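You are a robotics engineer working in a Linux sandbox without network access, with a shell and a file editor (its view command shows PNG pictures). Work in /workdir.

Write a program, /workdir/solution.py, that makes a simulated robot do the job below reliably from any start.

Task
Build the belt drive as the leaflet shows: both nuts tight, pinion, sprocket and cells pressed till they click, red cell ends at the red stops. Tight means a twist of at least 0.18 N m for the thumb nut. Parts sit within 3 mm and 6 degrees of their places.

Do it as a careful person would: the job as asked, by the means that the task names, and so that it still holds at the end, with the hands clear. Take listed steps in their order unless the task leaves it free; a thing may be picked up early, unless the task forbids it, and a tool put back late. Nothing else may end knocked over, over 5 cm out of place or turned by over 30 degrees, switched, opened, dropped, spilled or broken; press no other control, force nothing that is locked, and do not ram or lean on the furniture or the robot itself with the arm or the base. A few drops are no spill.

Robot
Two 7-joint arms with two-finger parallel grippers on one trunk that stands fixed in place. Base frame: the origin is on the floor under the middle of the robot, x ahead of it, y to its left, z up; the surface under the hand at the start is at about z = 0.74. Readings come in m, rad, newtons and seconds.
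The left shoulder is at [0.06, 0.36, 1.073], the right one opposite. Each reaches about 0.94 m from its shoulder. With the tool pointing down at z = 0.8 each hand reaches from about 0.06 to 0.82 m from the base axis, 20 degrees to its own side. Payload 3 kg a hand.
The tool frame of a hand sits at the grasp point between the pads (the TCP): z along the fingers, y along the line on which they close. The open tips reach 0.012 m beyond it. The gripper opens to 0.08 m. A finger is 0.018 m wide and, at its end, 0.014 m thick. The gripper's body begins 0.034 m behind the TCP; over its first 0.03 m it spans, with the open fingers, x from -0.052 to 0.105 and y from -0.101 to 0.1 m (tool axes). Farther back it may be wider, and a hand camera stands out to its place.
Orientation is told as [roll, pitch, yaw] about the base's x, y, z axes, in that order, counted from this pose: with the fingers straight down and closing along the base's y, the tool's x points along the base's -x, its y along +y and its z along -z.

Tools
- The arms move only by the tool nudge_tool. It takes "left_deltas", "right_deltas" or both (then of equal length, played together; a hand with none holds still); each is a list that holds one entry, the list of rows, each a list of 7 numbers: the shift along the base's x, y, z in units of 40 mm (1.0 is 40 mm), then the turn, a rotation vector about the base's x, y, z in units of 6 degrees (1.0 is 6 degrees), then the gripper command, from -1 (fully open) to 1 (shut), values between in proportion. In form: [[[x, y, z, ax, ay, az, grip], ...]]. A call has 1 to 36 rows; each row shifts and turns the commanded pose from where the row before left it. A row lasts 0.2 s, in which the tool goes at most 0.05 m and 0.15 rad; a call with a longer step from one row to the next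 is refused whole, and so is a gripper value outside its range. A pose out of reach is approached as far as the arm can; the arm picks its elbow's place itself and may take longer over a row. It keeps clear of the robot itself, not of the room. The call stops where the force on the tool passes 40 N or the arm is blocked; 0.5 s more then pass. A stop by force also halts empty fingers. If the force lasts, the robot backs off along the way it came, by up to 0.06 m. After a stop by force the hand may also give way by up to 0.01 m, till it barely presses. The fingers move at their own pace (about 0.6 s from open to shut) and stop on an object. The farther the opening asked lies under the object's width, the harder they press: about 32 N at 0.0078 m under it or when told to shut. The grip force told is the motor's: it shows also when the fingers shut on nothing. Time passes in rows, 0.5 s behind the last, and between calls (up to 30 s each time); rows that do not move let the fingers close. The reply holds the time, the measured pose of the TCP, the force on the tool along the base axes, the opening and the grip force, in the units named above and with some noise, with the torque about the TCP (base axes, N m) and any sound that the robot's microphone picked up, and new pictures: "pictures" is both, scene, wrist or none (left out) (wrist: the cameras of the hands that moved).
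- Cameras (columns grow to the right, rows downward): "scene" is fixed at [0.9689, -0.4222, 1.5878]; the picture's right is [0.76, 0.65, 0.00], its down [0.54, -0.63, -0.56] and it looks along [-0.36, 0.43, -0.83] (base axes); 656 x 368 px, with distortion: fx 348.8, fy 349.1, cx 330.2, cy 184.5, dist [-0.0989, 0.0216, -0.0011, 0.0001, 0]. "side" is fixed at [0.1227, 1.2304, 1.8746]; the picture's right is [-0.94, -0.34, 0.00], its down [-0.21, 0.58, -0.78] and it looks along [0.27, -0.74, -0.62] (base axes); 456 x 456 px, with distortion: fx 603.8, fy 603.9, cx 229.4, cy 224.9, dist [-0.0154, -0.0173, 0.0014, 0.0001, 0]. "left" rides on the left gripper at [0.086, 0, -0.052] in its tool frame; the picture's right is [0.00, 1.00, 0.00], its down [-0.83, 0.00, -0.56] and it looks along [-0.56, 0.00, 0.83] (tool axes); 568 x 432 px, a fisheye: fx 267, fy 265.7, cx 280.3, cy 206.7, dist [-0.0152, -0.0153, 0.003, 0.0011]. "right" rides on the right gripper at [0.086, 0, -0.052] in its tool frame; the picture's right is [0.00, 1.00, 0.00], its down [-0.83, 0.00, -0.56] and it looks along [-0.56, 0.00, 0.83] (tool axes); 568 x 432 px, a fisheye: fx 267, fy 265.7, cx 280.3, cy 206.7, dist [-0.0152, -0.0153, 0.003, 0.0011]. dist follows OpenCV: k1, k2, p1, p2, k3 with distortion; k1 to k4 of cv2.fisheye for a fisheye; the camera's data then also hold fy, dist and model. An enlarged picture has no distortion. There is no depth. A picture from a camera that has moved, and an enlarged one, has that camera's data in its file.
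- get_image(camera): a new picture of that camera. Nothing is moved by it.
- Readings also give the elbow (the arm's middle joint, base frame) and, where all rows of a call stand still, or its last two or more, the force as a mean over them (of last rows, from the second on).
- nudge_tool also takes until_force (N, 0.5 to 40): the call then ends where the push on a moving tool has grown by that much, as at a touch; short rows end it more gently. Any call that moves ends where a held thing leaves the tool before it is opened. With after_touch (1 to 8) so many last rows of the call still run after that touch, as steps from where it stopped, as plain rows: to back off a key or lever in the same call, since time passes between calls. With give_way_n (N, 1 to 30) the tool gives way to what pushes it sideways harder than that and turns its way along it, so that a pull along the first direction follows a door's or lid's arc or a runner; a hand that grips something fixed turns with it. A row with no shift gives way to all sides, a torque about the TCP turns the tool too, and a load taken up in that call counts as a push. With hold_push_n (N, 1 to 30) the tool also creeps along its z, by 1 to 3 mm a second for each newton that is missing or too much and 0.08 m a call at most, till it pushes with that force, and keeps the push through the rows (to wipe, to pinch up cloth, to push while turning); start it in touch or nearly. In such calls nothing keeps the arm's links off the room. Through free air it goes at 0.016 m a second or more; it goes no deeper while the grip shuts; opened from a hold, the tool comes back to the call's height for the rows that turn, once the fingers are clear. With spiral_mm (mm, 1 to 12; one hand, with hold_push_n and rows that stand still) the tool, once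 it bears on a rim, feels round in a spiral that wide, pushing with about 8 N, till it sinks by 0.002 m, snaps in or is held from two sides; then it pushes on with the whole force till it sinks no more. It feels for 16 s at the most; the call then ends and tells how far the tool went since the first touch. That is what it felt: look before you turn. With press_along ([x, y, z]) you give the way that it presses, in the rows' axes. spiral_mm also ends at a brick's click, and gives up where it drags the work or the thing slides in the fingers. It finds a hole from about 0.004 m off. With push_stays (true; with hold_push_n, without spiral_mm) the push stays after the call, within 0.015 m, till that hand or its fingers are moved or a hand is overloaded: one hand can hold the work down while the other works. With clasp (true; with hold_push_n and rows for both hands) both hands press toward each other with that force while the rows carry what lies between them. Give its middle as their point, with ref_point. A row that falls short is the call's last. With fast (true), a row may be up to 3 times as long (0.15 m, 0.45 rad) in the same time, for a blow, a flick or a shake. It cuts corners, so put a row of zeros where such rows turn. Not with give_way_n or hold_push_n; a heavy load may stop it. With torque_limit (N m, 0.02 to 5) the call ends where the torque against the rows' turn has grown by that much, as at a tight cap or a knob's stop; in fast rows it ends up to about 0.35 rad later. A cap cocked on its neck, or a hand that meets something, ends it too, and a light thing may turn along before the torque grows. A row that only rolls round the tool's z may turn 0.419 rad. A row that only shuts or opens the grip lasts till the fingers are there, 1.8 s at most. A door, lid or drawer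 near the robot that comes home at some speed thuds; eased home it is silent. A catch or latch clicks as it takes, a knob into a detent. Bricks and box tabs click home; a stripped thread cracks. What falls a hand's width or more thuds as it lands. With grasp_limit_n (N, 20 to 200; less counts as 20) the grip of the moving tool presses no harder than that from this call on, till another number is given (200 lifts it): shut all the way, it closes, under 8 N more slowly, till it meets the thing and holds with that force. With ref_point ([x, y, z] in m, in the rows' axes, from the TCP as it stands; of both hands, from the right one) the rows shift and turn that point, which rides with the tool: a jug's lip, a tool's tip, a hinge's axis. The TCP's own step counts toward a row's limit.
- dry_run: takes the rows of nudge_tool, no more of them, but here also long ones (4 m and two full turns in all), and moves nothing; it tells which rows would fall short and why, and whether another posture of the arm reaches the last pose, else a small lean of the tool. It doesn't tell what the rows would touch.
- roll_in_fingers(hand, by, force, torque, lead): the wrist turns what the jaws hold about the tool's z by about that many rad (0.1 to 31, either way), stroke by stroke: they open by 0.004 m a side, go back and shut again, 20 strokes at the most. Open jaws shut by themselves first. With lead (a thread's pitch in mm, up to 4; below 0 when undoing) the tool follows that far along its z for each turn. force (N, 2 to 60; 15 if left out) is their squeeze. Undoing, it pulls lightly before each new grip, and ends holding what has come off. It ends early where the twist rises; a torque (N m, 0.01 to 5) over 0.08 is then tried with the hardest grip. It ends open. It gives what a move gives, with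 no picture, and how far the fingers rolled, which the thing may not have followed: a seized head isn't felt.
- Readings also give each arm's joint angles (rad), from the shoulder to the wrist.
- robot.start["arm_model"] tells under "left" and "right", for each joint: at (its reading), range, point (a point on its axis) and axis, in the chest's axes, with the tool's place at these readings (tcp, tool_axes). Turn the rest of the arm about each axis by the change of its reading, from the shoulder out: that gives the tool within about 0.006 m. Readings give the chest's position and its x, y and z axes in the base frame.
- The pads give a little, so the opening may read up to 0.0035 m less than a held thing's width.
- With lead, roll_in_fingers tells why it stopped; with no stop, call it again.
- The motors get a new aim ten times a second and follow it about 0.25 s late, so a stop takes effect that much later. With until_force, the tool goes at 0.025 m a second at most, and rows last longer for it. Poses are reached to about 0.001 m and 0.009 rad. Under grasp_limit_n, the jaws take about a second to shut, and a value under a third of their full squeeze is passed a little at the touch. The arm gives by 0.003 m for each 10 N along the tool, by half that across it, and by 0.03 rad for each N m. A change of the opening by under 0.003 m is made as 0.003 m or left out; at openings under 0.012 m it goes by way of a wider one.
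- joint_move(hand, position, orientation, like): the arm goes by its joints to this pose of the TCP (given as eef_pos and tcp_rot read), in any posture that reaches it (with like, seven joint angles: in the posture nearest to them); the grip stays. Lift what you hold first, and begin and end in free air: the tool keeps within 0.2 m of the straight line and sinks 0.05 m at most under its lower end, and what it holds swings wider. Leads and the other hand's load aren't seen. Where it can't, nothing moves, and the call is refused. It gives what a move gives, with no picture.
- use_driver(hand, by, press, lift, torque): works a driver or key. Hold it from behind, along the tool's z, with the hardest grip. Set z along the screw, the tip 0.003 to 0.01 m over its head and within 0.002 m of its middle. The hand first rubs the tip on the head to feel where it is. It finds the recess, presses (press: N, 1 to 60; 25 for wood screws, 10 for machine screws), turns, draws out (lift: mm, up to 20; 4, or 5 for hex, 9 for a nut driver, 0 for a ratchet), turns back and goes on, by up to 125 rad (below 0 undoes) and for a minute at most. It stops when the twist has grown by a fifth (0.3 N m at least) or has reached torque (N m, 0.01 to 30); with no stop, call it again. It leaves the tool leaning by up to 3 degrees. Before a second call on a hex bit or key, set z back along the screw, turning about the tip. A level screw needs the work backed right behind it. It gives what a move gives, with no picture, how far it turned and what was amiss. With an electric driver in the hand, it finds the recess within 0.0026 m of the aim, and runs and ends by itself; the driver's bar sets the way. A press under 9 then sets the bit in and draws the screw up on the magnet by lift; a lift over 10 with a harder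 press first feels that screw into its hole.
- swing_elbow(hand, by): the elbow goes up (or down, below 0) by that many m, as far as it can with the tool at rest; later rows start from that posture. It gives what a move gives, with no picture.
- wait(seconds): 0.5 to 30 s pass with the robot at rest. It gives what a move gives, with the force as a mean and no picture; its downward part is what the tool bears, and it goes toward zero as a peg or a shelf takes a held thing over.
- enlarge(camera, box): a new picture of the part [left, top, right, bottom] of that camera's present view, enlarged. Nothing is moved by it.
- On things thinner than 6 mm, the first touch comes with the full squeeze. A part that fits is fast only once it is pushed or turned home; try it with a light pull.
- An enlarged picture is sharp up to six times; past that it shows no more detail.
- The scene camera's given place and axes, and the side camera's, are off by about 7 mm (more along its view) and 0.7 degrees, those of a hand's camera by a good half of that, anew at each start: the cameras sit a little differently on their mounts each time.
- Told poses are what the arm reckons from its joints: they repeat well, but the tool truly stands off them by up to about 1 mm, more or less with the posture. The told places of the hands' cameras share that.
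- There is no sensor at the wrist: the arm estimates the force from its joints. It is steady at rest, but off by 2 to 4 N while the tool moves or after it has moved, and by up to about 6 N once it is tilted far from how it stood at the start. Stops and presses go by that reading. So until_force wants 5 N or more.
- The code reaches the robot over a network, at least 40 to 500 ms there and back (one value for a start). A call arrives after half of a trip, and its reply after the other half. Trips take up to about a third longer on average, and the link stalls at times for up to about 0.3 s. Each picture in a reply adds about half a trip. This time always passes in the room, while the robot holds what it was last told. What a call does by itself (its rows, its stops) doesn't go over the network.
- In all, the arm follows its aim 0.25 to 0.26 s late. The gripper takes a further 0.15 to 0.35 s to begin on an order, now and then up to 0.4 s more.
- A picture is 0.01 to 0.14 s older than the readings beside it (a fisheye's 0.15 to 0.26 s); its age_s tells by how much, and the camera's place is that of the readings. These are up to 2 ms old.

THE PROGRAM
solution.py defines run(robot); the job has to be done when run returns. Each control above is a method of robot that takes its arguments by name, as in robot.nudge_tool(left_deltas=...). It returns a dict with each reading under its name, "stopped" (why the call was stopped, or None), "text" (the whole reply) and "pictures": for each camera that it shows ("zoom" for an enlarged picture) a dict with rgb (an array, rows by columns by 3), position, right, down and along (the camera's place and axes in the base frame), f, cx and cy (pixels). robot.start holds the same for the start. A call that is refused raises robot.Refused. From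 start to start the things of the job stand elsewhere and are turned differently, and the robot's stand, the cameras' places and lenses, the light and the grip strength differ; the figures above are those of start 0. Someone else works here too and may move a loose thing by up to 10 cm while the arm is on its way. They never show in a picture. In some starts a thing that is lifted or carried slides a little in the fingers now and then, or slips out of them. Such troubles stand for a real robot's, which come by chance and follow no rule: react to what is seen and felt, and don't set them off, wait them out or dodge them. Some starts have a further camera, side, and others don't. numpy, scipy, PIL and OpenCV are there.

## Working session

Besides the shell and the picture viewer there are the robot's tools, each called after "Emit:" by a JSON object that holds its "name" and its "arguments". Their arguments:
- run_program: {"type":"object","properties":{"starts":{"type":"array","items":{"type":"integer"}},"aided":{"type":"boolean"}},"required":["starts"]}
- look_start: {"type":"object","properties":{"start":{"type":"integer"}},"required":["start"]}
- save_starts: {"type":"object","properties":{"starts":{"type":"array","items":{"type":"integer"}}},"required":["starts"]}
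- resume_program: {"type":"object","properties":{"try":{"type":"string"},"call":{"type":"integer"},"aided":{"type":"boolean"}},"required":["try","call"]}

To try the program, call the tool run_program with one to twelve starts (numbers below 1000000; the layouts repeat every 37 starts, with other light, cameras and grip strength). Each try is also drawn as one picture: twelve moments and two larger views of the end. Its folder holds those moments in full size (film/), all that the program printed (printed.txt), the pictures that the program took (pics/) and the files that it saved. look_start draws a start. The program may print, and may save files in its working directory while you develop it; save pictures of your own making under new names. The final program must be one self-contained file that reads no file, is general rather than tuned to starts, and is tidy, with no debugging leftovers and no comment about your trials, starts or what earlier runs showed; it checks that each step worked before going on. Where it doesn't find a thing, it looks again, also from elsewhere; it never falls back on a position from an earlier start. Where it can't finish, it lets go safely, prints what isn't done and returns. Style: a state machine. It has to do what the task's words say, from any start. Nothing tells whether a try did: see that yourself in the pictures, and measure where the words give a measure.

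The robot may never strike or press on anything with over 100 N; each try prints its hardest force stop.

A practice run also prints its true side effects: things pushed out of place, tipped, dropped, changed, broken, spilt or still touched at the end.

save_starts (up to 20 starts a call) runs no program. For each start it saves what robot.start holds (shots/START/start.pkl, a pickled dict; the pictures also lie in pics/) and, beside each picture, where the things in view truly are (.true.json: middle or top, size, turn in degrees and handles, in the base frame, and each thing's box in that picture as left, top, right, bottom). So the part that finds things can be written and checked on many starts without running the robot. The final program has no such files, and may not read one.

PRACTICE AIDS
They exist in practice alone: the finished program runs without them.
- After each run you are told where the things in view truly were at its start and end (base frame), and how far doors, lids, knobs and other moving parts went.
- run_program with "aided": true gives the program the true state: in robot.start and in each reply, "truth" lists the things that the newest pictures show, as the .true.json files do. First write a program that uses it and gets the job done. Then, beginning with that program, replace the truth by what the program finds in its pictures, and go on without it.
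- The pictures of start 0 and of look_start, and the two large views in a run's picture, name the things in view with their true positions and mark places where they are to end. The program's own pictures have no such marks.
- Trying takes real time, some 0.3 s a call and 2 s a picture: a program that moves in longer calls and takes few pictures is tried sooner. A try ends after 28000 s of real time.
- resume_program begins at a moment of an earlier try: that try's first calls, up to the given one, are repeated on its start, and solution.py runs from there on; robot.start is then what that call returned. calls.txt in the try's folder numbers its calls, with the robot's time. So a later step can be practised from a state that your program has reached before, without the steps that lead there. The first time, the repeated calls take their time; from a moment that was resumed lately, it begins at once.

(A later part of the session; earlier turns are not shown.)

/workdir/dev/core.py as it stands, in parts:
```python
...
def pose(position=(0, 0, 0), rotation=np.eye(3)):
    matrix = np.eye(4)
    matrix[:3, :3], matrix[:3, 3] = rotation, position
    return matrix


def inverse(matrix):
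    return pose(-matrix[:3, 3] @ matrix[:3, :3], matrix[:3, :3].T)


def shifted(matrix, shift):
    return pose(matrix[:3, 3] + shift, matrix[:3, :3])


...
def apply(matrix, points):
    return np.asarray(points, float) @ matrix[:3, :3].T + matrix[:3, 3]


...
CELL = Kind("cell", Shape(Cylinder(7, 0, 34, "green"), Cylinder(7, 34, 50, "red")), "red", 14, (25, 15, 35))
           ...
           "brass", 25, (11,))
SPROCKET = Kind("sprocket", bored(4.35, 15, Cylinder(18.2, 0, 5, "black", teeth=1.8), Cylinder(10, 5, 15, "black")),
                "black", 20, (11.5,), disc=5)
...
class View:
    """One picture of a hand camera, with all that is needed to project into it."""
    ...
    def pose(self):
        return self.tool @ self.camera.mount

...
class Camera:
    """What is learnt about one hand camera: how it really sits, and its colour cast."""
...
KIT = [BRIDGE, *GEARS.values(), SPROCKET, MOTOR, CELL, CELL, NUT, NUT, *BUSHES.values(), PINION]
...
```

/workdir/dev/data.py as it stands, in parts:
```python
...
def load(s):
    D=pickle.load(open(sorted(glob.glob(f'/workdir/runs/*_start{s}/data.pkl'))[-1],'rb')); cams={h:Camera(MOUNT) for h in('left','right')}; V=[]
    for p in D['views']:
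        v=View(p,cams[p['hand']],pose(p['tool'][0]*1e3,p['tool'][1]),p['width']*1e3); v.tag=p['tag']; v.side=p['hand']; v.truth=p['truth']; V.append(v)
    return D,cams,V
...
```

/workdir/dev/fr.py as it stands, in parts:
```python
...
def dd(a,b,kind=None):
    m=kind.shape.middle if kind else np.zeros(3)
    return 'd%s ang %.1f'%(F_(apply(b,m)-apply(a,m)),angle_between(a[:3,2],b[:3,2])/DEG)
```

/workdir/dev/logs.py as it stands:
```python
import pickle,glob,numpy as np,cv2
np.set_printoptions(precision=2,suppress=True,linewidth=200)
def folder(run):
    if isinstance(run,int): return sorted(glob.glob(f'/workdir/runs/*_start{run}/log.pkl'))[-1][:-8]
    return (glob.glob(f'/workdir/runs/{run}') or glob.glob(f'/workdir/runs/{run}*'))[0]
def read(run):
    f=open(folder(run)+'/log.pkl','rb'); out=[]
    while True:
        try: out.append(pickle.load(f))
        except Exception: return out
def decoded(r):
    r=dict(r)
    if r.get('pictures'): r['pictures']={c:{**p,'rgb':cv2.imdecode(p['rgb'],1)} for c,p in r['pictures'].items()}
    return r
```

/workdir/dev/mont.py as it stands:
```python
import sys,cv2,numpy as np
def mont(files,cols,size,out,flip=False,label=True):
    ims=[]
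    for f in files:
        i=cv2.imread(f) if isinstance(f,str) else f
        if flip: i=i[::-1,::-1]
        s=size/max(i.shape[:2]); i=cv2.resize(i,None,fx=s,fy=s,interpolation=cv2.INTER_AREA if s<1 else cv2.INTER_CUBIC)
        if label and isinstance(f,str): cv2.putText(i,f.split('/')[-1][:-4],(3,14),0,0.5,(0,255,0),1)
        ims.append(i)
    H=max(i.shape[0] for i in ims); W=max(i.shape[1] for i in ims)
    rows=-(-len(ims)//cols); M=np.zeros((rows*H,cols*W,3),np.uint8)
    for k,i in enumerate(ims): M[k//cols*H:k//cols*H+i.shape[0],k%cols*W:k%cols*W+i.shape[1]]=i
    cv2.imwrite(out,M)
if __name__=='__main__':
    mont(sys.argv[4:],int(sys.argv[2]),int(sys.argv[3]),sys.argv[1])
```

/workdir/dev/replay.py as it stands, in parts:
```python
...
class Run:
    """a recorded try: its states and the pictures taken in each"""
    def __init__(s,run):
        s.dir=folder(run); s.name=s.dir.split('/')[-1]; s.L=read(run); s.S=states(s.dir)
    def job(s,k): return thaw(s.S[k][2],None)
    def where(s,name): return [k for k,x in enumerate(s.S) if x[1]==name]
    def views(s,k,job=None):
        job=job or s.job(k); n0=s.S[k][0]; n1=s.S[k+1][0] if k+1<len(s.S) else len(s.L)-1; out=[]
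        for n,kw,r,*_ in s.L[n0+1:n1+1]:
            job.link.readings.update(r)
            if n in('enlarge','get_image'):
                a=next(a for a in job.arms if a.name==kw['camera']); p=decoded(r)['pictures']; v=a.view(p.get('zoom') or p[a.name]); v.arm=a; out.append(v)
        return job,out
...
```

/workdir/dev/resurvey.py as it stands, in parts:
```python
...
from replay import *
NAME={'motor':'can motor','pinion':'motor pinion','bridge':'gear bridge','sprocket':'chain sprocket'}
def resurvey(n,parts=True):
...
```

```bash
cd /workdir/dev; cat > mk_inhand.py <<'EOF'
from replay import *
import pickle,os
NAMES={'motor':'can motor','pinion':'motor pinion','bridge':'gear bridge','sprocket':'chain sprocket'}
out=[]
for d in sorted(glob.glob('/workdir/runs/02[3-7]_*')):
    try: R=Run(os.path.basename(d))
    except Exception as e: print(d,e); continue
    for k in R.where('aim'):
        n0=R.S[k][0]; n1=R.S[k+1][0] if k+1<len(R.S) else len(R.L)-1
        idx=[i for i in range(n0+1,n1+1) if R.L[i][0]=='enlarge']
        if len(idx)!=4: continue
        try: job=R.job(k)
        except Exception as e: print('thaw',e); break
        arm=job.arm; load=arm.load; vs=[]
        for i in range(n0+1,idx[3]+1):
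            job.link.readings.update(R.L[i][2])
            if i in(idx[1],idx[3]): vs.append((R.L[i][2]['pictures']['zoom'],arm.opening))
        T=arm.pose; P=apply(T@load.pose,load.shape.middle)
        tr=[t for t in R.L[idx[3]][2].get('truth',[]) if t['name']==NAMES.get(load.kind.name,load.kind.name)]
        tr=min(tr,key=lambda t:np.linalg.norm(1e3*np.array(t['centre'])-P)) if tr else None
        out.append(dict(run=R.name,n=n0,kind=KIT.index(load.kind),exp=load.pose.copy(),taken=inverse(job.plan.grasp.tool),level=job.was_level,cam=(arm.camera.mount,arm.camera.board_colour),views=vs,tool=T,truth=tr))
pickle.dump(out,open('/tmp/inhand.pkl','wb')); print(len(out),out[5]['truth'])
EOF
time python3 mk_inhand.py; ls -la /tmp/inhand.pkl
```

```text
463 {'name': 'yellow bush', 'centre': [0.685, 0.037, 0.854], 'size': [0.012, 0.011, 0.034], 'yaw': -149.0, 'tilt': 0, 'foot_top_z': [0.837, 0.871]}
-rw-r--r-- 1 agent agent 118889709 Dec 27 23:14 /tmp/inhand.pkl
real	0m6.431s
user	0m5.084s
sys	0m1.220s
```

```bash
cd /workdir/dev; cat > t_inhand.py <<'EOF'
import sys,pickle,time,importlib
from fr import *
import core
cv2.setNumThreads(1)
D=pickle.load(open('/tmp/inhand.pkl','rb'))
def views_of(c):
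    cam=Camera(*c['cam']); return [View({**p,'rgb':cv2.imdecode(p['rgb'],1)},cam,c['tool'],op) for p,op in c['views']]
def err(c,P):
    kind=KIT[c['kind']]; W=c['tool']@P; t=c['truth']
    if not t: return np.nan,np.nan
    d=apply(W,kind.shape.middle)-1e3*np.array(t['centre'])
    tilt=math.degrees(math.acos(min(1,abs(W[2,2]))))
    tt=min(t['tilt'],180-t['tilt'])
    if kind is CELL: tilt=90-tilt; tt=min(tt,abs(90-tt))
    return np.linalg.norm(d),abs(tilt-tt)
def one(a):
    i,fn,noise=a; c=D[i]; kind=KIT[c['kind']]; rng=np.random.default_rng(i); vs=views_of(c); out=[]
    for s in noise:
        e=shifted(c['exp'],s*rng.uniform(-1,1,3)*(1,0.5,1)); t=time.time()
        r=FN[fn](kind,e,vs,c['level']); out.append((r.pose,r.score,time.time()-t))
    return out
FN={'old':find_in_hand}
exec(open('inhand_new.py').read())
if __name__=='__main__':
    import multiprocessing as mp
    fn=sys.argv[1]; sel=sys.argv[2] if len(sys.argv)>2 else ''
    ids=[i for i,c in enumerate(D) if sel in KIT[c['kind']].name]
    with mp.Pool(2) as p: res=p.map(one,[(i,fn,(0,1.3)) for i in ids],chunksize=4)
    pickle.dump(dict(zip(ids,res)),open(f'/tmp/inhand_{fn}_{sel}.pkl','wb'))
    E=np.array([[err(D[i],o[0]) for o in r] for i,r in zip(ids,res)])
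    for name in sorted({KIT[D[i]['kind']].name for i in ids}):
        m=np.array([KIT[D[i]['kind']].name==name for i in ids]); e=E[m]
        print('%-12s n%3d'%(name,m.sum()),'dist med',np.nanmedian(e[:,:,0],0),'max',np.nanmax(e[:,:,0],0),'ang>4:',(e[:,:,1]>4).sum(0),'t %.2f'%np.mean([r[0][2] for r,k in zip(res,m) if k]))
    for i,r,e in zip(ids,res,E):
        c=D[i]; kind=KIT[c['kind']]
        if np.nanmax(np.r_[e[:,0],0])>3 or np.nanmax(np.r_[e[:,1],0])>4: print(i,c['run'],c['n'],kind.name,'lvl',c['level'],'true tilt',c['truth']['tilt'],' | '.join('%.2f %s err %.1f/%.0f'%(o[1],dd(c['exp'],o[0],kind),*x) for o,x in zip(r,e)))
EOF
echo > inhand_new.py; time OMP_NUM_THREADS=1 OPENBLAS_NUM_THREADS=1 python3 t_inhand.py old 2>&1 | grep -v Warn
```

```text
blue bush    n 31 dist med [0.99 1.57] max [1.98 2.96] ang>4: [0 0] t 0.19
blue gear    n 31 dist med [0.86 1.18] max [2.31 2.17] ang>4: [1 2] t 0.25
bridge       n 32 dist med [0.86 0.87] max [1.66 2.33] ang>4: [0 0] t 0.30
cell         n 78 dist med [1.17 1.33] max [7.85 7.88] ang>4: [74 75] t 0.21
motor        n 35 dist med [0.91 1.08] max [2.87 2.6 ] ang>4: [0 0] t 0.31
pinion       n 32 dist med [1.06 1.23] max [1.92 5.36] ang>4: [0 1] t 0.19
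sprocket     n 29 dist med [0.97 1.25] max [2.   2.64] ang>4: [0 0] t 0.23
thumb nut    n 69 dist med [0.93 1.08] max [8.25 8.71] ang>4: [2 2] t 0.22
white bush   n 32 dist med [1.23 1.41] max [3.05 2.88] ang>4: [0 0] t 0.18
white gear   n 32 dist med [1.72 1.67] max [4.84 3.93] ang>4: [3 3] t 0.25
yellow bush  n 31 dist med [0.88 1.36] max [3.37 3.64] ang>4: [0 0] t 0.18
yellow gear  n 31 dist med [1.67 2.01] max [4.42 4.12] ang>4: [1 1] t 0.24
0 023_start149 84 cell lvl True true tilt 7 0.73 d(0.0,-0.0,0.2) ang 0.4 err 0.7/6 | 0.76 d(-1.3,0.0,1.1) ang 0.4 err 1.6/6
1 023_start149 160 cell lvl True true tilt 35 0.73 d(0.0,0.0,0.2) ang 0.2 err 1.3/35 | 0.74 d(0.9,-0.0,-0.4) ang 0.2 err 1.4/35
14 023_start157 81 cell lvl True true tilt 14 0.75 d(-0.2,0.6,-0.3) ang 0.4 err 1.1/14 | 0.75 d(0.4,0.6,-0.7) ang 0.5 err 1.2/14
15 023_start157 142 cell lvl False true tilt 135 0.93 d(8.7,0.6,4.6) ang 20.8 err 7.9/26 | 0.94 d(8.7,0.6,4.6) ang 20.8 err 7.9/26
16 023_start160 58 cell lvl True true tilt 17 0.76 d(-0.3,-0.0,-0.4) ang 0.3 err 2.7/17 | 0.78 d(-0.0,-0.0,-0.7) ang 0.4 err 2.6/17
17 023_start160 134 cell lvl True true tilt 42 0.85 d(-0.0,0.1,0.0) ang 0.8 err 1.0/41 | 0.85 d(-0.1,0.1,0.1) ang 0.8 err 0.9/41
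30 023_start164 62 cell lvl True true tilt 22 0.86 d(-0.1,0.2,-0.1) ang 0.6 err 1.2/21 | 0.86 d(-0.4,0.2,0.1) ang 0.6 err 1.0/21
31 023_start164 127 cell lvl True true tilt 14 0.79 d(-0.9,0.1,-1.4) ang 0.2 err 3.9/14 | 0.76 d(-0.4,0.1,-1.7) ang 0.1 err 3.4/14
43 023_start164 540 thumb nut lvl True true tilt 4 0.63 d(-5.5,0.2,9.4) ang 2.3 err 7.5/2 | 0.63 d(-4.1,0.1,8.5) ang 1.3 err 5.8/3
45 023_start170 66 cell lvl True true tilt 17 0.79 d(-0.2,-0.0,-0.2) ang 0.5 err 2.2/16 | 0.79 d(0.0,-0.0,-0.3) ang 0.4 err 2.1/16
46 023_start170 112 cell lvl False true tilt 45 0.78 d(0.7,0.0,0.9) ang 0.8 err 3.2/44 | 0.68 d(1.1,0.3,-0.0) ang 2.9 err 2.7/42
59 023_start172 64 cell lvl True true tilt 17 0.75 d(-0.0,-0.4,0.1) ang 0.6 err 1.9/16 | 0.74 d(0.2,-0.4,-0.1) ang 0.6 err 2.0/16
60 023_start175 62 cell lvl False true tilt 12 0.72 d(-0.5,0.1,-0.7) ang 1.3 err 1.5/10 | 0.75 d(-3.0,0.2,1.9) ang 3.3 err 2.5/8
61 023_start175 116 cell lvl True true tilt 16 0.85 d(-0.2,0.2,-0.3) ang 0.8 err 0.4/15 | 0.85 d(-0.5,0.2,-0.1) ang 0.8 err 0.7/15
67 023_start175 348 white gear lvl True true tilt 0 0.54 d(2.6,0.1,-1.3) ang 4.0 err 3.4/4 | 0.53 d(2.4,0.1,-1.3) ang 3.8 err 3.2/4
75 023_start177 81 cell lvl True true tilt 20 0.74 d(-0.0,0.3,0.0) ang 0.3 err 0.9/20 | 0.74 d(-0.1,0.5,0.0) ang 0.5 err 0.8/20
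76 023_start177 141 cell lvl True true tilt 30 0.73 d(0.6,0.2,1.0) ang 0.2 err 2.3/29 | 0.73 d(1.2,0.2,0.5) ang 0.3 err 3.0/29
77 023_start179 61 cell lvl False true tilt 17 0.76 d(0.1,-0.4,0.3) ang 1.3 err 1.7/16 | 0.75 d(-0.0,-0.4,0.4) ang 1.2 err 1.7/16
78 023_start179 106 cell lvl False true tilt 18 0.79 d(0.4,-0.3,0.5) ang 3.4 err 1.3/15 | 0.80 d(0.9,-0.4,0.2) ang 3.4 err 1.0/15
84 023_start179 370 white gear lvl False true tilt 1 0.44 d(0.3,-0.3,0.4) ang 1.9 err 2.6/1 | 0.44 d(1.0,-0.5,0.6) ang 3.5 err 3.1/3
85 023_start179 407 yellow gear lvl True true tilt 0 0.84 d(0.0,-0.4,0.1) ang 0.2 err 3.2/0 | 0.84 d(-0.3,-0.4,0.4) ang 0.2 err 2.8/0
91 023_start181 62 cell lvl False true tilt 20 0.86 d(-0.4,0.3,-0.6) ang 0.3 err 1.8/20 | 0.87 d(-1.3,0.3,-0.1) ang 0.3 err 0.8/20
92 023_start181 136 cell lvl True true tilt 17 0.76 d(-0.2,0.2,-0.2) ang 0.3 err 1.5/17 | 0.76 d(-0.9,0.2,0.2) ang 0.3 err 2.3/17
106 023_start184 116 cell lvl False true tilt 14 0.71 d(10.1,-0.0,3.1) ang 12.3 err 1.8/2 | 0.76 d(9.8,0.1,0.6) ang 0.7 err 0.9/13
110 024_start157 95 cell lvl True true tilt 14 0.77 d(-0.5,0.1,-0.7) ang 0.3 err 1.1/14 | 0.76 d(-0.9,0.1,-0.5) ang 0.3 err 1.3/14
111 024_start172 70 cell lvl True true tilt 16 0.77 d(-0.3,0.1,-0.4) ang 0.6 err 1.7/15 | 0.75 d(0.4,0.1,-1.0) ang 0.7 err 1.0/15
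112 024_start172 169 cell lvl False true tilt 82 0.76 d(-0.2,0.2,-0.3) ang 1.2 err 2.4/6 | 0.76 d(-1.0,0.2,0.2) ang 1.2 err 3.2/6
114 024_start177 71 cell lvl True true tilt 21 0.74 d(0.1,0.5,0.2) ang 0.4 err 1.5/20 | 0.73 d(0.3,0.5,0.1) ang 0.4 err 1.4/21
115 024_start177 141 cell lvl True true tilt 11 0.71 d(-0.4,0.4,-0.5) ang 0.1 err 0.8/11 | 0.71 d(0.6,0.3,-1.2) ang 0.2 err 1.6/11
117 024_start21 70 cell lvl True true tilt 23 0.83 d(-0.9,0.3,-1.1) ang 0.8 err 1.4/22 | 0.83 d(-0.8,0.3,-1.1) ang 0.8 err 1.4/22
118 024_start21 102 cell lvl True true tilt 23 0.84 d(-0.6,0.4,-0.7) ang 1.0 err 0.9/22 | 0.84 d(-0.5,0.4,-0.8) ang 1.0 err 0.8/22
119 024_start21 301 cell lvl False true tilt 134 0.79 d(0.3,0.2,0.4) ang 4.2 err 1.0/40 | 0.54 d(-0.8,0.2,-1.1) ang 5.9 err 2.4/39
123 026_start185 91 cell lvl True true tilt 61 0.72 d(0.0,0.0,0.1) ang 0.4 err 1.8/28 | 0.72 d(-0.9,0.0,0.8) ang 0.4 err 2.8/28
124 026_start185 177 cell lvl True true tilt 130 0.74 d(-0.1,0.0,-0.1) ang 0.3 err 2.2/40 | 0.74 d(-0.2,0.0,-0.0) ang 0.3 err 2.3/40
136 026_start185 750 thumb nut lvl True true tilt 6 0.63 d(-7.0,0.1,10.5) ang 4.3 err 8.3/1 | 0.62 d(-7.4,0.1,10.9) ang 3.5 err 8.7/2
137 026_start185 936 thumb nut lvl True true tilt 5 0.72 d(1.4,-0.0,0.3) ang 12.0 err 2.4/7 | 0.72 d(1.4,-0.0,0.3) ang 12.0 err 2.5/7
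138 026_start185 1254 thumb nut lvl True true tilt 7 0.70 d(0.6,0.1,1.2) ang 13.4 err 3.6/6 | 0.61 d(8.4,-0.1,-3.6) ang 15.5 err 6.7/9
139 026_start187 73 cell lvl False true tilt 16 0.77 d(0.0,0.2,0.0) ang 1.0 err 1.6/15 | 0.78 d(-0.3,0.2,0.2) ang 1.0 err 1.9/15
140 026_start187 129 cell lvl True true tilt 6 0.73 d(-0.2,0.0,-0.3) ang 0.5 err 1.0/5 | 0.74 d(-0.8,0.1,0.0) ang 0.6 err 1.5/5
142 026_start187 222 pinion lvl True true tilt 0 0.64 d(-0.1,0.2,-0.2) ang 0.0 err 0.7/0 | 0.68 d(-3.6,0.1,1.7) ang 5.5 err 4.3/5
143 026_start187 268 white bush lvl True true tilt 0 0.60 d(-2.5,0.1,-0.1) ang 1.3 err 3.0/2 | 0.60 d(-2.4,0.1,-0.2) ang 1.2 err 2.9/1
148 026_start187 479 blue gear lvl False true tilt 0 0.80 d(0.1,0.1,0.1) ang 4.4 err 0.5/4 | 0.78 d(-0.1,-0.0,0.0) ang 3.8 err 0.5/4
153 026_start188 72 cell lvl False true tilt 16 0.85 d(0.4,0.3,0.5) ang 0.5 err 0.6/16 | 0.85 d(0.5,0.3,0.5) ang 0.4 err 0.5/16
167 026_start189 91 cell lvl True true tilt 44 0.74 d(-0.2,0.1,-0.3) ang 0.3 err 0.6/44 | 0.74 d(-0.7,0.1,0.0) ang 0.3 err 1.1/44
168 026_start189 165 cell lvl True true tilt 8 0.85 d(-0.3,0.0,-0.5) ang 0.8 err 0.4/7 | 0.84 d(0.4,0.0,-1.0) ang 0.8 err 0.9/7
170 026_start189 256 pinion lvl True true tilt 0 0.69 d(-0.6,0.1,-0.8) ang 0.0 err 1.1/0 | 0.71 d(-4.8,0.0,1.6) ang 3.0 err 5.4/3
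181 026_start191 73 cell lvl True true tilt 23 0.82 d(-0.1,0.3,-0.1) ang 0.6 err 0.6/22 | 0.82 d(0.1,0.3,-0.2) ang 0.6 err 0.7/22
182 026_start191 105 cell lvl True true tilt 13 0.72 d(-0.4,0.3,-0.6) ang 0.5 err 1.1/13 | 0.74 d(-0.5,0.3,-0.5) ang 0.6 err 1.2/13
183 026_start191 179 cell lvl True true tilt 12 0.76 d(-0.4,0.2,-0.5) ang 0.2 err 1.2/12 | 0.75 d(-1.4,0.2,0.2) ang 0.2 err 2.3/12
196 026_start192 71 cell lvl True true tilt 14 0.71 d(-0.3,-0.0,-0.3) ang 0.3 err 1.0/14 | 0.72 d(1.0,-0.0,-1.3) ang 0.5 err 1.7/14
197 026_start192 126 cell lvl False true tilt 8 0.82 d(0.5,0.0,0.8) ang 2.3 err 1.0/6 | 0.82 d(0.2,0.0,1.0) ang 2.3 err 1.2/6
205 026_start192 480 blue gear lvl False true tilt 1 0.75 d(0.1,0.0,0.1) ang 1.8 err 0.9/1 | 0.74 d(-0.3,-0.0,-0.4) ang 5.2 err 1.5/4
210 026_start195 74 cell lvl False true tilt 14 0.72 d(-0.1,0.4,-0.1) ang 0.3 err 1.1/14 | 0.73 d(0.1,0.3,-0.0) ang 1.3 err 1.0/13
211 026_start195 121 cell lvl False true tilt 25 0.85 d(0.8,0.2,1.0) ang 4.1 err 1.6/21 | 0.85 d(0.4,0.1,1.3) ang 4.2 err 1.9/21
217 026_start195 388 white gear lvl True true tilt 0 0.63 d(1.3,0.3,3.5) ang 6.5 err 3.8/7 | 0.63 d(1.2,0.3,3.5) ang 6.4 err 3.8/7
218 026_start195 408 white gear lvl True true tilt 18 0.59 d(2.7,-0.0,-1.4) ang 20.8 err 4.8/3 | 0.56 d(-2.5,-0.1,2.2) ang 18.2 err 1.7/0
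219 026_start195 448 yellow gear lvl True true tilt 0 0.83 d(0.2,0.2,4.3) ang 4.5 err 2.6/5 | 0.82 d(-0.1,0.2,4.4) ang 4.0 err 2.3/4
225 026_start196 93 cell lvl True true tilt 16 0.76 d(-0.6,0.0,-1.0) ang 0.5 err 1.3/16 | 0.76 d(-1.6,0.0,-0.4) ang 0.4 err 1.8/16
226 026_start196 167 cell lvl True true tilt 128 0.76 d(-0.5,0.0,-0.7) ang 0.4 err 1.1/37 | 0.76 d(0.6,0.0,-1.4) ang 0.4 err 1.6/37
239 026_start198 73 cell lvl True true tilt 9 0.79 d(-0.2,0.3,-0.3) ang 0.4 err 1.0/9 | 0.80 d(-0.1,0.3,-0.4) ang 0.5 err 0.9/9
240 026_start198 150 cell lvl True true tilt 63 0.80 d(0.0,0.4,0.1) ang 0.4 err 0.4/27 | 0.89 d(-0.5,0.4,0.6) ang 2.8 err 0.4/24
253 026_start200 85 cell lvl True true tilt 97 0.73 d(-0.2,0.1,-0.3) ang 0.4 err 1.0/6 | 0.73 d(-0.1,0.1,-0.3) ang 0.4 err 1.0/6
254 026_start200 159 cell lvl False true tilt 20 0.72 d(-0.2,0.0,-0.2) ang 1.2 err 0.8/19 | 0.75 d(-0.8,0.1,-0.0) ang 0.2 err 1.0/20
267 026_start201 69 cell lvl True true tilt 25 0.85 d(0.0,0.1,0.0) ang 0.7 err 0.4/24 | 0.86 d(-1.1,0.1,0.8) ang 0.7 err 1.3/24
268 026_start201 138 cell lvl True true tilt 58 0.75 d(-0.1,0.2,-0.1) ang 0.3 err 1.5/32 | 0.75 d(-0.2,0.2,-0.0) ang 0.3 err 1.6/32
272 026_start201 332 yellow bush lvl True true tilt 178 0.89 d(0.3,-0.3,0.4) ang 0.2 err 3.4/2 | 0.89 d(0.2,-0.3,0.7) ang 0.6 err 3.6/1
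281 026_start221 69 cell lvl True true tilt 7 0.79 d(-0.2,0.2,-0.2) ang 0.3 err 0.7/7 | 0.79 d(-0.5,0.2,-0.1) ang 0.4 err 0.9/7
282 026_start221 119 cell lvl False true tilt 20 0.79 d(6.5,0.2,0.5) ang 0.0 err 1.9/20 | 0.79 d(6.5,0.2,0.6) ang 0.0 err 1.9/20
288 026_start221 400 white gear lvl True true tilt 1 0.51 d(0.6,0.2,-1.9) ang 1.9 err 3.4/1 | 0.52 d(1.1,0.2,-2.2) ang 2.1 err 3.9/1
295 027_start222 90 cell lvl True true tilt 59 0.76 d(-0.6,0.2,-0.7) ang 0.4 err 1.2/31 | 0.69 d(0.6,0.2,-1.1) ang 0.3 err 0.7/31
296 027_start222 162 cell lvl True true tilt 131 0.73 d(-0.5,0.1,-0.6) ang 0.3 err 2.4/41 | 0.75 d(-1.0,0.1,-0.3) ang 0.3 err 2.9/41
309 027_start231 97 cell lvl True true tilt 7 0.78 d(-0.4,0.1,-0.6) ang 0.7 err 0.7/6 | 0.79 d(-0.4,0.1,-0.6) ang 0.6 err 0.8/6
310 027_start231 168 cell lvl False true tilt 18 0.70 d(0.5,0.3,0.7) ang 2.8 err 1.6/15 | 0.69 d(1.1,0.3,0.2) ang 2.8 err 1.9/15
317 027_start231 517 yellow gear lvl True true tilt 0 0.75 d(-4.6,0.0,7.2) ang 1.4 err 3.7/1 | 0.75 d(-4.6,-0.0,7.2) ang 1.5 err 3.7/2
323 027_start236 70 cell lvl True true tilt 14 0.74 d(-0.2,0.3,-0.3) ang 0.4 err 1.5/14 | 0.74 d(0.2,0.2,-0.1) ang 0.3 err 1.1/14
324 027_start236 149 cell lvl True true tilt 65 0.74 d(-0.3,0.3,-0.4) ang 0.4 err 0.6/25 | 0.76 d(-1.1,0.2,0.0) ang 0.5 err 1.3/25
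337 027_start239 73 cell lvl True true tilt 16 0.73 d(-0.3,0.0,-0.4) ang 0.1 err 1.3/16 | 0.71 d(0.3,0.0,-0.7) ang 0.0 err 1.7/16
345 027_start239 442 yellow gear lvl False true tilt 0 0.81 d(-0.3,0.0,-0.5) ang 2.8 err 1.8/3 | 0.83 d(0.8,0.0,-1.2) ang 3.2 err 3.1/3
351 027_start240 69 cell lvl True true tilt 16 0.72 d(0.0,0.4,0.1) ang 0.9 err 1.4/15 | 0.72 d(0.7,0.4,-0.3) ang 0.9 err 2.0/15
352 027_start240 116 cell lvl False true tilt 13 0.79 d(-0.5,0.4,-0.7) ang 3.6 err 0.6/10 | 0.80 d(-0.1,0.4,-1.0) ang 3.6 err 1.1/10
358 027_start240 378 white gear lvl True true tilt 1 0.54 d(1.7,0.6,-2.2) ang 3.8 err 3.4/3 | 0.48 d(0.2,0.5,-1.3) ang 0.3 err 1.7/0
365 027_start241 75 cell lvl True true tilt 17 0.73 d(0.0,-0.1,0.1) ang 0.4 err 0.3/17 | 0.74 d(0.0,-0.1,0.1) ang 0.4 err 0.3/17
366 027_start241 127 cell lvl True true tilt 23 0.88 d(0.4,-0.2,0.6) ang 0.5 err 0.5/23 | 0.87 d(0.4,-0.2,0.6) ang 0.5 err 0.5/23
374 027_start241 491 blue gear lvl True true tilt 0 0.69 d(-0.3,-0.2,-0.3) ang 0.2 err 0.5/0 | 0.75 d(-0.9,-0.3,0.6) ang 5.7 err 1.3/6
379 027_start242 73 cell lvl True true tilt 12 0.72 d(-0.3,0.3,-0.4) ang 0.4 err 1.6/11 | 0.72 d(-0.0,0.3,-0.6) ang 0.5 err 1.5/11
380 027_start242 170 cell lvl True true tilt 74 0.74 d(0.4,0.3,0.6) ang 0.2 err 1.4/16 | 0.72 d(1.4,0.3,-0.2) ang 0.2 err 2.3/16
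393 027_start243 72 cell lvl True true tilt 26 0.86 d(-0.2,0.5,-0.2) ang 0.3 err 1.5/26 | 0.86 d(-0.7,0.5,0.1) ang 0.3 err 2.0/26
394 027_start243 230 cell lvl True true tilt 97 0.73 d(-0.7,0.5,-0.9) ang 0.2 err 1.2/7 | 0.72 d(-0.5,0.5,-1.0) ang 0.2 err 1.1/7
400 027_start243 482 white gear lvl False true tilt 0 0.52 d(-0.5,0.6,-0.8) ang 4.9 err 1.2/5 | 0.53 d(-0.4,0.6,-1.0) ang 4.3 err 1.4/4
401 027_start243 526 yellow gear lvl True true tilt 1 0.64 d(-0.2,0.4,-0.3) ang 0.1 err 4.4/1 | 0.62 d(1.1,0.5,0.4) ang 0.0 err 4.1/1
407 027_start245 74 cell lvl False true tilt 39 0.76 d(0.1,0.3,0.1) ang 0.5 err 1.9/39 | 0.76 d(0.3,0.3,-0.1) ang 0.5 err 1.7/39
408 027_start245 148 cell lvl True true tilt 13 0.87 d(-0.6,0.2,-0.8) ang 0.7 err 0.2/12 | 0.87 d(-1.6,0.2,-0.1) ang 0.7 err 1.3/12
414 027_start245 436 white gear lvl False true tilt 0 0.60 d(-0.0,0.3,-0.1) ang 1.1 err 1.2/1 | 0.57 d(-0.3,0.2,0.6) ang 5.7 err 0.6/6
421 027_start246 71 cell lvl True true tilt 16 0.81 d(-0.4,0.1,-0.6) ang 0.6 err 1.4/15 | 0.79 d(0.6,0.1,-1.3) ang 0.7 err 1.6/15
422 027_start246 166 cell lvl True true tilt 61 0.72 d(-0.4,0.1,-0.6) ang 0.6 err 0.8/28 | 0.73 d(-0.9,0.1,-0.3) ang 0.6 err 1.2/28
435 027_start247 73 cell lvl False true tilt 13 0.70 d(-0.5,0.4,-0.7) ang 0.2 err 1.0/13 | 0.72 d(-1.0,0.4,-0.2) ang 0.9 err 1.3/12
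436 027_start247 126 cell lvl True true tilt 15 0.73 d(-0.1,0.4,-0.1) ang 0.6 err 0.8/15 | 0.74 d(-0.2,0.3,0.0) ang 4.0 err 0.8/11
442 027_start247 411 white gear lvl True true tilt 0 0.61 d(1.0,0.2,3.9) ang 5.4 err 2.2/5 | 0.60 d(0.9,0.2,4.0) ang 5.0 err 2.1/5
449 027_start248 73 cell lvl True true tilt 16 0.69 d(-0.3,-0.1,-0.5) ang 0.3 err 1.6/16 | 0.73 d(-1.0,-0.1,-0.1) ang 0.4 err 2.3/16
450 027_start248 124 cell lvl False true tilt 12 0.72 d(0.2,-0.1,0.3) ang 0.9 err 1.1/11 | 0.72 d(-0.6,-0.1,0.8) ang 0.9 err 1.8/11
real	1m47.526s
user	3m30.130s
sys	0m0.629s
```

```bash
cd /workdir/dev; cat > t_inhand2.py <<'EOF'
from t_inhand import *
res=pickle.load(open(f'/tmp/inhand_{sys.argv[1]}_.pkl','rb'))
rows={}
for i,c in enumerate(D):
    if not c['truth'] or '185' in c['run']: continue
    kind=KIT[c['kind']]; t=apply(inverse(c['tool']),1e3*np.array(c['truth']['centre']))
    e=t-apply(c['exp'],kind.shape.middle); r=t-apply(res[i][0][0],kind.shape.middle); r2=t-apply(res[i][1][0],kind.shape.middle)
    if np.linalg.norm(e)>3: print(i,kind.name,'true move',F_(e),'gravity',F_(c['tool'][2,:3]*-1),'tilt',c['truth']['tilt'],'est err',F_(r),dd(c['exp'],res[i][0][0],kind))
    else: rows.setdefault(kind.name,[]).append(np.r_[e,r,r2])
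for k,v in rows.items(): v=np.array(v); print('%-12s'%k,'exp',F_(v.mean(0)[:3]),F_(v.std(0)[:3]),'est',F_(v.mean(0)[3:6]),F_(v.std(0)[3:6]),'noisy sd',F_(v.std(0)[6:]))
EOF
python3 t_inhand2.py old
```

```text
15 cell true move (5.7,0.3,-2.7) gravity (0.3,-0.4,0.9) tilt 135 est err (-2.9,-0.3,-7.3) d(8.7,0.6,4.6) ang 20.8
31 cell true move (2.8,-0.1,-2.8) gravity (-0.2,0.3,1.0) tilt 14 est err (3.7,-0.2,-1.4) d(-0.9,0.1,-1.4) ang 0.2
37 white gear true move (0.7,-1.3,-2.9) gravity (-0.0,-0.0,1.0) tilt 1 est err (1.3,-1.4,-2.1) d(-0.5,0.2,-0.8) ang 0.2
43 thumb nut true move (1.0,-0.4,5.7) gravity (-0.0,-0.0,1.0) tilt 4 est err (6.5,-0.5,-3.7) d(-5.5,0.2,9.4) ang 2.3
46 cell true move (3.4,-1.1,-0.5) gravity (-0.3,0.4,0.9) tilt 45 est err (2.7,-1.1,-1.4) d(0.7,0.0,0.9) ang 0.8
76 cell true move (-0.4,1.0,2.9) gravity (-0.0,0.3,1.0) tilt 30 est err (-1.1,0.8,1.9) d(0.6,0.2,1.0) ang 0.2
85 yellow gear true move (-1.6,0.6,2.6) gravity (-0.0,-0.0,1.0) tilt 0 est err (-1.7,1.0,2.5) d(0.0,-0.4,0.1) ang 0.2
106 cell true move (9.5,-0.2,1.3) gravity (-0.0,0.3,1.0) tilt 14 est err (-0.5,-0.2,-1.7) d(10.1,-0.0,3.1) ang 12.3
190 yellow gear true move (-1.9,-0.1,5.4) gravity (-0.0,0.0,1.0) tilt 1 est err (-1.8,-0.3,1.2) d(-0.1,0.2,4.2) ang 4.2
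217 white gear true move (-2.2,-0.1,5.1) gravity (-0.0,-0.0,1.0) tilt 0 est err (-3.4,-0.4,1.6) d(1.3,0.3,3.5) ang 6.5
219 yellow gear true move (-2.1,-0.7,5.2) gravity (-0.0,-0.0,1.0) tilt 0 est err (-2.2,-0.9,0.9) d(0.2,0.2,4.3) ang 4.5
269 motor true move (0.9,0.8,3.2) gravity (0.0,0.0,1.0) tilt 0 est err (0.5,1.0,2.7) d(0.5,-0.2,0.5) ang 0.2
272 yellow bush true move (3.6,-0.5,-0.3) gravity (0.9,0.0,0.5) tilt 178 est err (3.3,-0.2,-0.7) d(0.3,-0.3,0.4) ang 0.2
282 cell true move (7.8,-0.2,-0.8) gravity (-0.0,0.3,1.0) tilt 20 est err (1.2,-0.5,-1.3) d(6.5,0.2,0.5) ang 0.0
317 yellow gear true move (-1.4,-0.5,5.3) gravity (0.0,-0.0,1.0) tilt 0 est err (3.1,-0.5,-1.9) d(-4.6,0.0,7.2) ang 1.4
331 yellow gear true move (-1.4,-0.2,5.5) gravity (0.0,-0.0,1.0) tilt 0 est err (0.4,-0.4,-0.1) d(-1.8,0.2,5.6) ang 0.7
373 yellow gear true move (-1.2,1.1,5.2) gravity (-0.0,-0.0,1.0) tilt 0 est err (-0.5,1.3,0.3) d(-0.7,-0.2,4.9) ang 2.2
387 yellow gear true move (-0.7,-0.5,5.2) gravity (-0.0,-0.0,1.0) tilt 1 est err (0.1,-0.7,0.2) d(-0.8,0.2,5.0) ang 3.2
401 yellow gear true move (-0.8,0.9,4.0) gravity (0.2,-0.0,1.0) tilt 1 est err (-0.7,0.5,4.3) d(-0.2,0.4,-0.3) ang 0.1
442 white gear true move (-0.6,-0.3,5.3) gravity (0.0,0.0,1.0) tilt 0 est err (-1.7,-0.5,1.4) d(1.0,0.2,3.9) ang 5.4
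cell         exp (0.5,0.1,0.2) (0.8,0.5,0.6) est (0.7,-0.1,0.4) (0.7,0.5,0.5) noisy sd (0.9,0.5,0.7)
motor        exp (0.3,-0.2,-0.4) (0.4,0.5,0.5) est (0.5,-0.3,-0.1) (0.4,0.5,0.4) noisy sd (0.8,0.5,0.7)
pinion       exp (0.1,0.0,0.2) (0.5,0.4,0.7) est (0.3,-0.2,0.4) (0.6,0.4,0.5) noisy sd (1.4,0.4,0.8)
white bush   exp (0.1,0.0,-0.2) (0.7,0.4,0.6) est (0.9,-0.1,0.1) (1.0,0.5,0.6) noisy sd (1.1,0.5,0.7)
yellow bush  exp (-0.0,-0.0,-0.1) (0.7,0.4,0.4) est (0.3,-0.2,0.2) (0.9,0.4,0.6) noisy sd (1.1,0.4,0.8)
blue bush    exp (0.0,-0.2,0.1) (0.5,0.5,0.5) est (0.3,-0.3,0.4) (0.5,0.5,0.5) noisy sd (1.0,0.5,0.8)
white gear   exp (-0.7,0.1,0.5) (1.1,0.5,0.8) est (-0.8,-0.0,0.8) (1.4,0.5,0.9) noisy sd (1.3,0.5,0.8)
yellow gear  exp (-1.0,0.0,0.3) (0.7,0.7,0.8) est (-0.8,-0.1,0.9) (0.7,0.7,0.6) noisy sd (1.0,0.7,0.7)
blue gear    exp (0.2,0.1,0.4) (0.6,0.5,0.6) est (0.3,-0.1,0.5) (0.5,0.5,0.5) noisy sd (0.8,0.5,0.7)
bridge       exp (-0.0,-0.1,0.2) (0.5,0.4,0.6) est (0.1,-0.2,0.4) (0.5,0.4,0.5) noisy sd (0.6,0.4,0.5)
thumb nut    exp (-0.3,-0.1,0.2) (0.5,0.4,0.6) est (-0.1,-0.2,0.5) (0.5,0.5,0.4) noisy sd (0.8,0.5,0.7)
sprocket     exp (0.1,0.2,-0.1) (0.7,0.5,0.5) est (0.3,0.0,0.2) (0.7,0.6,0.5) noisy sd (0.9,0.6,0.7)
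```

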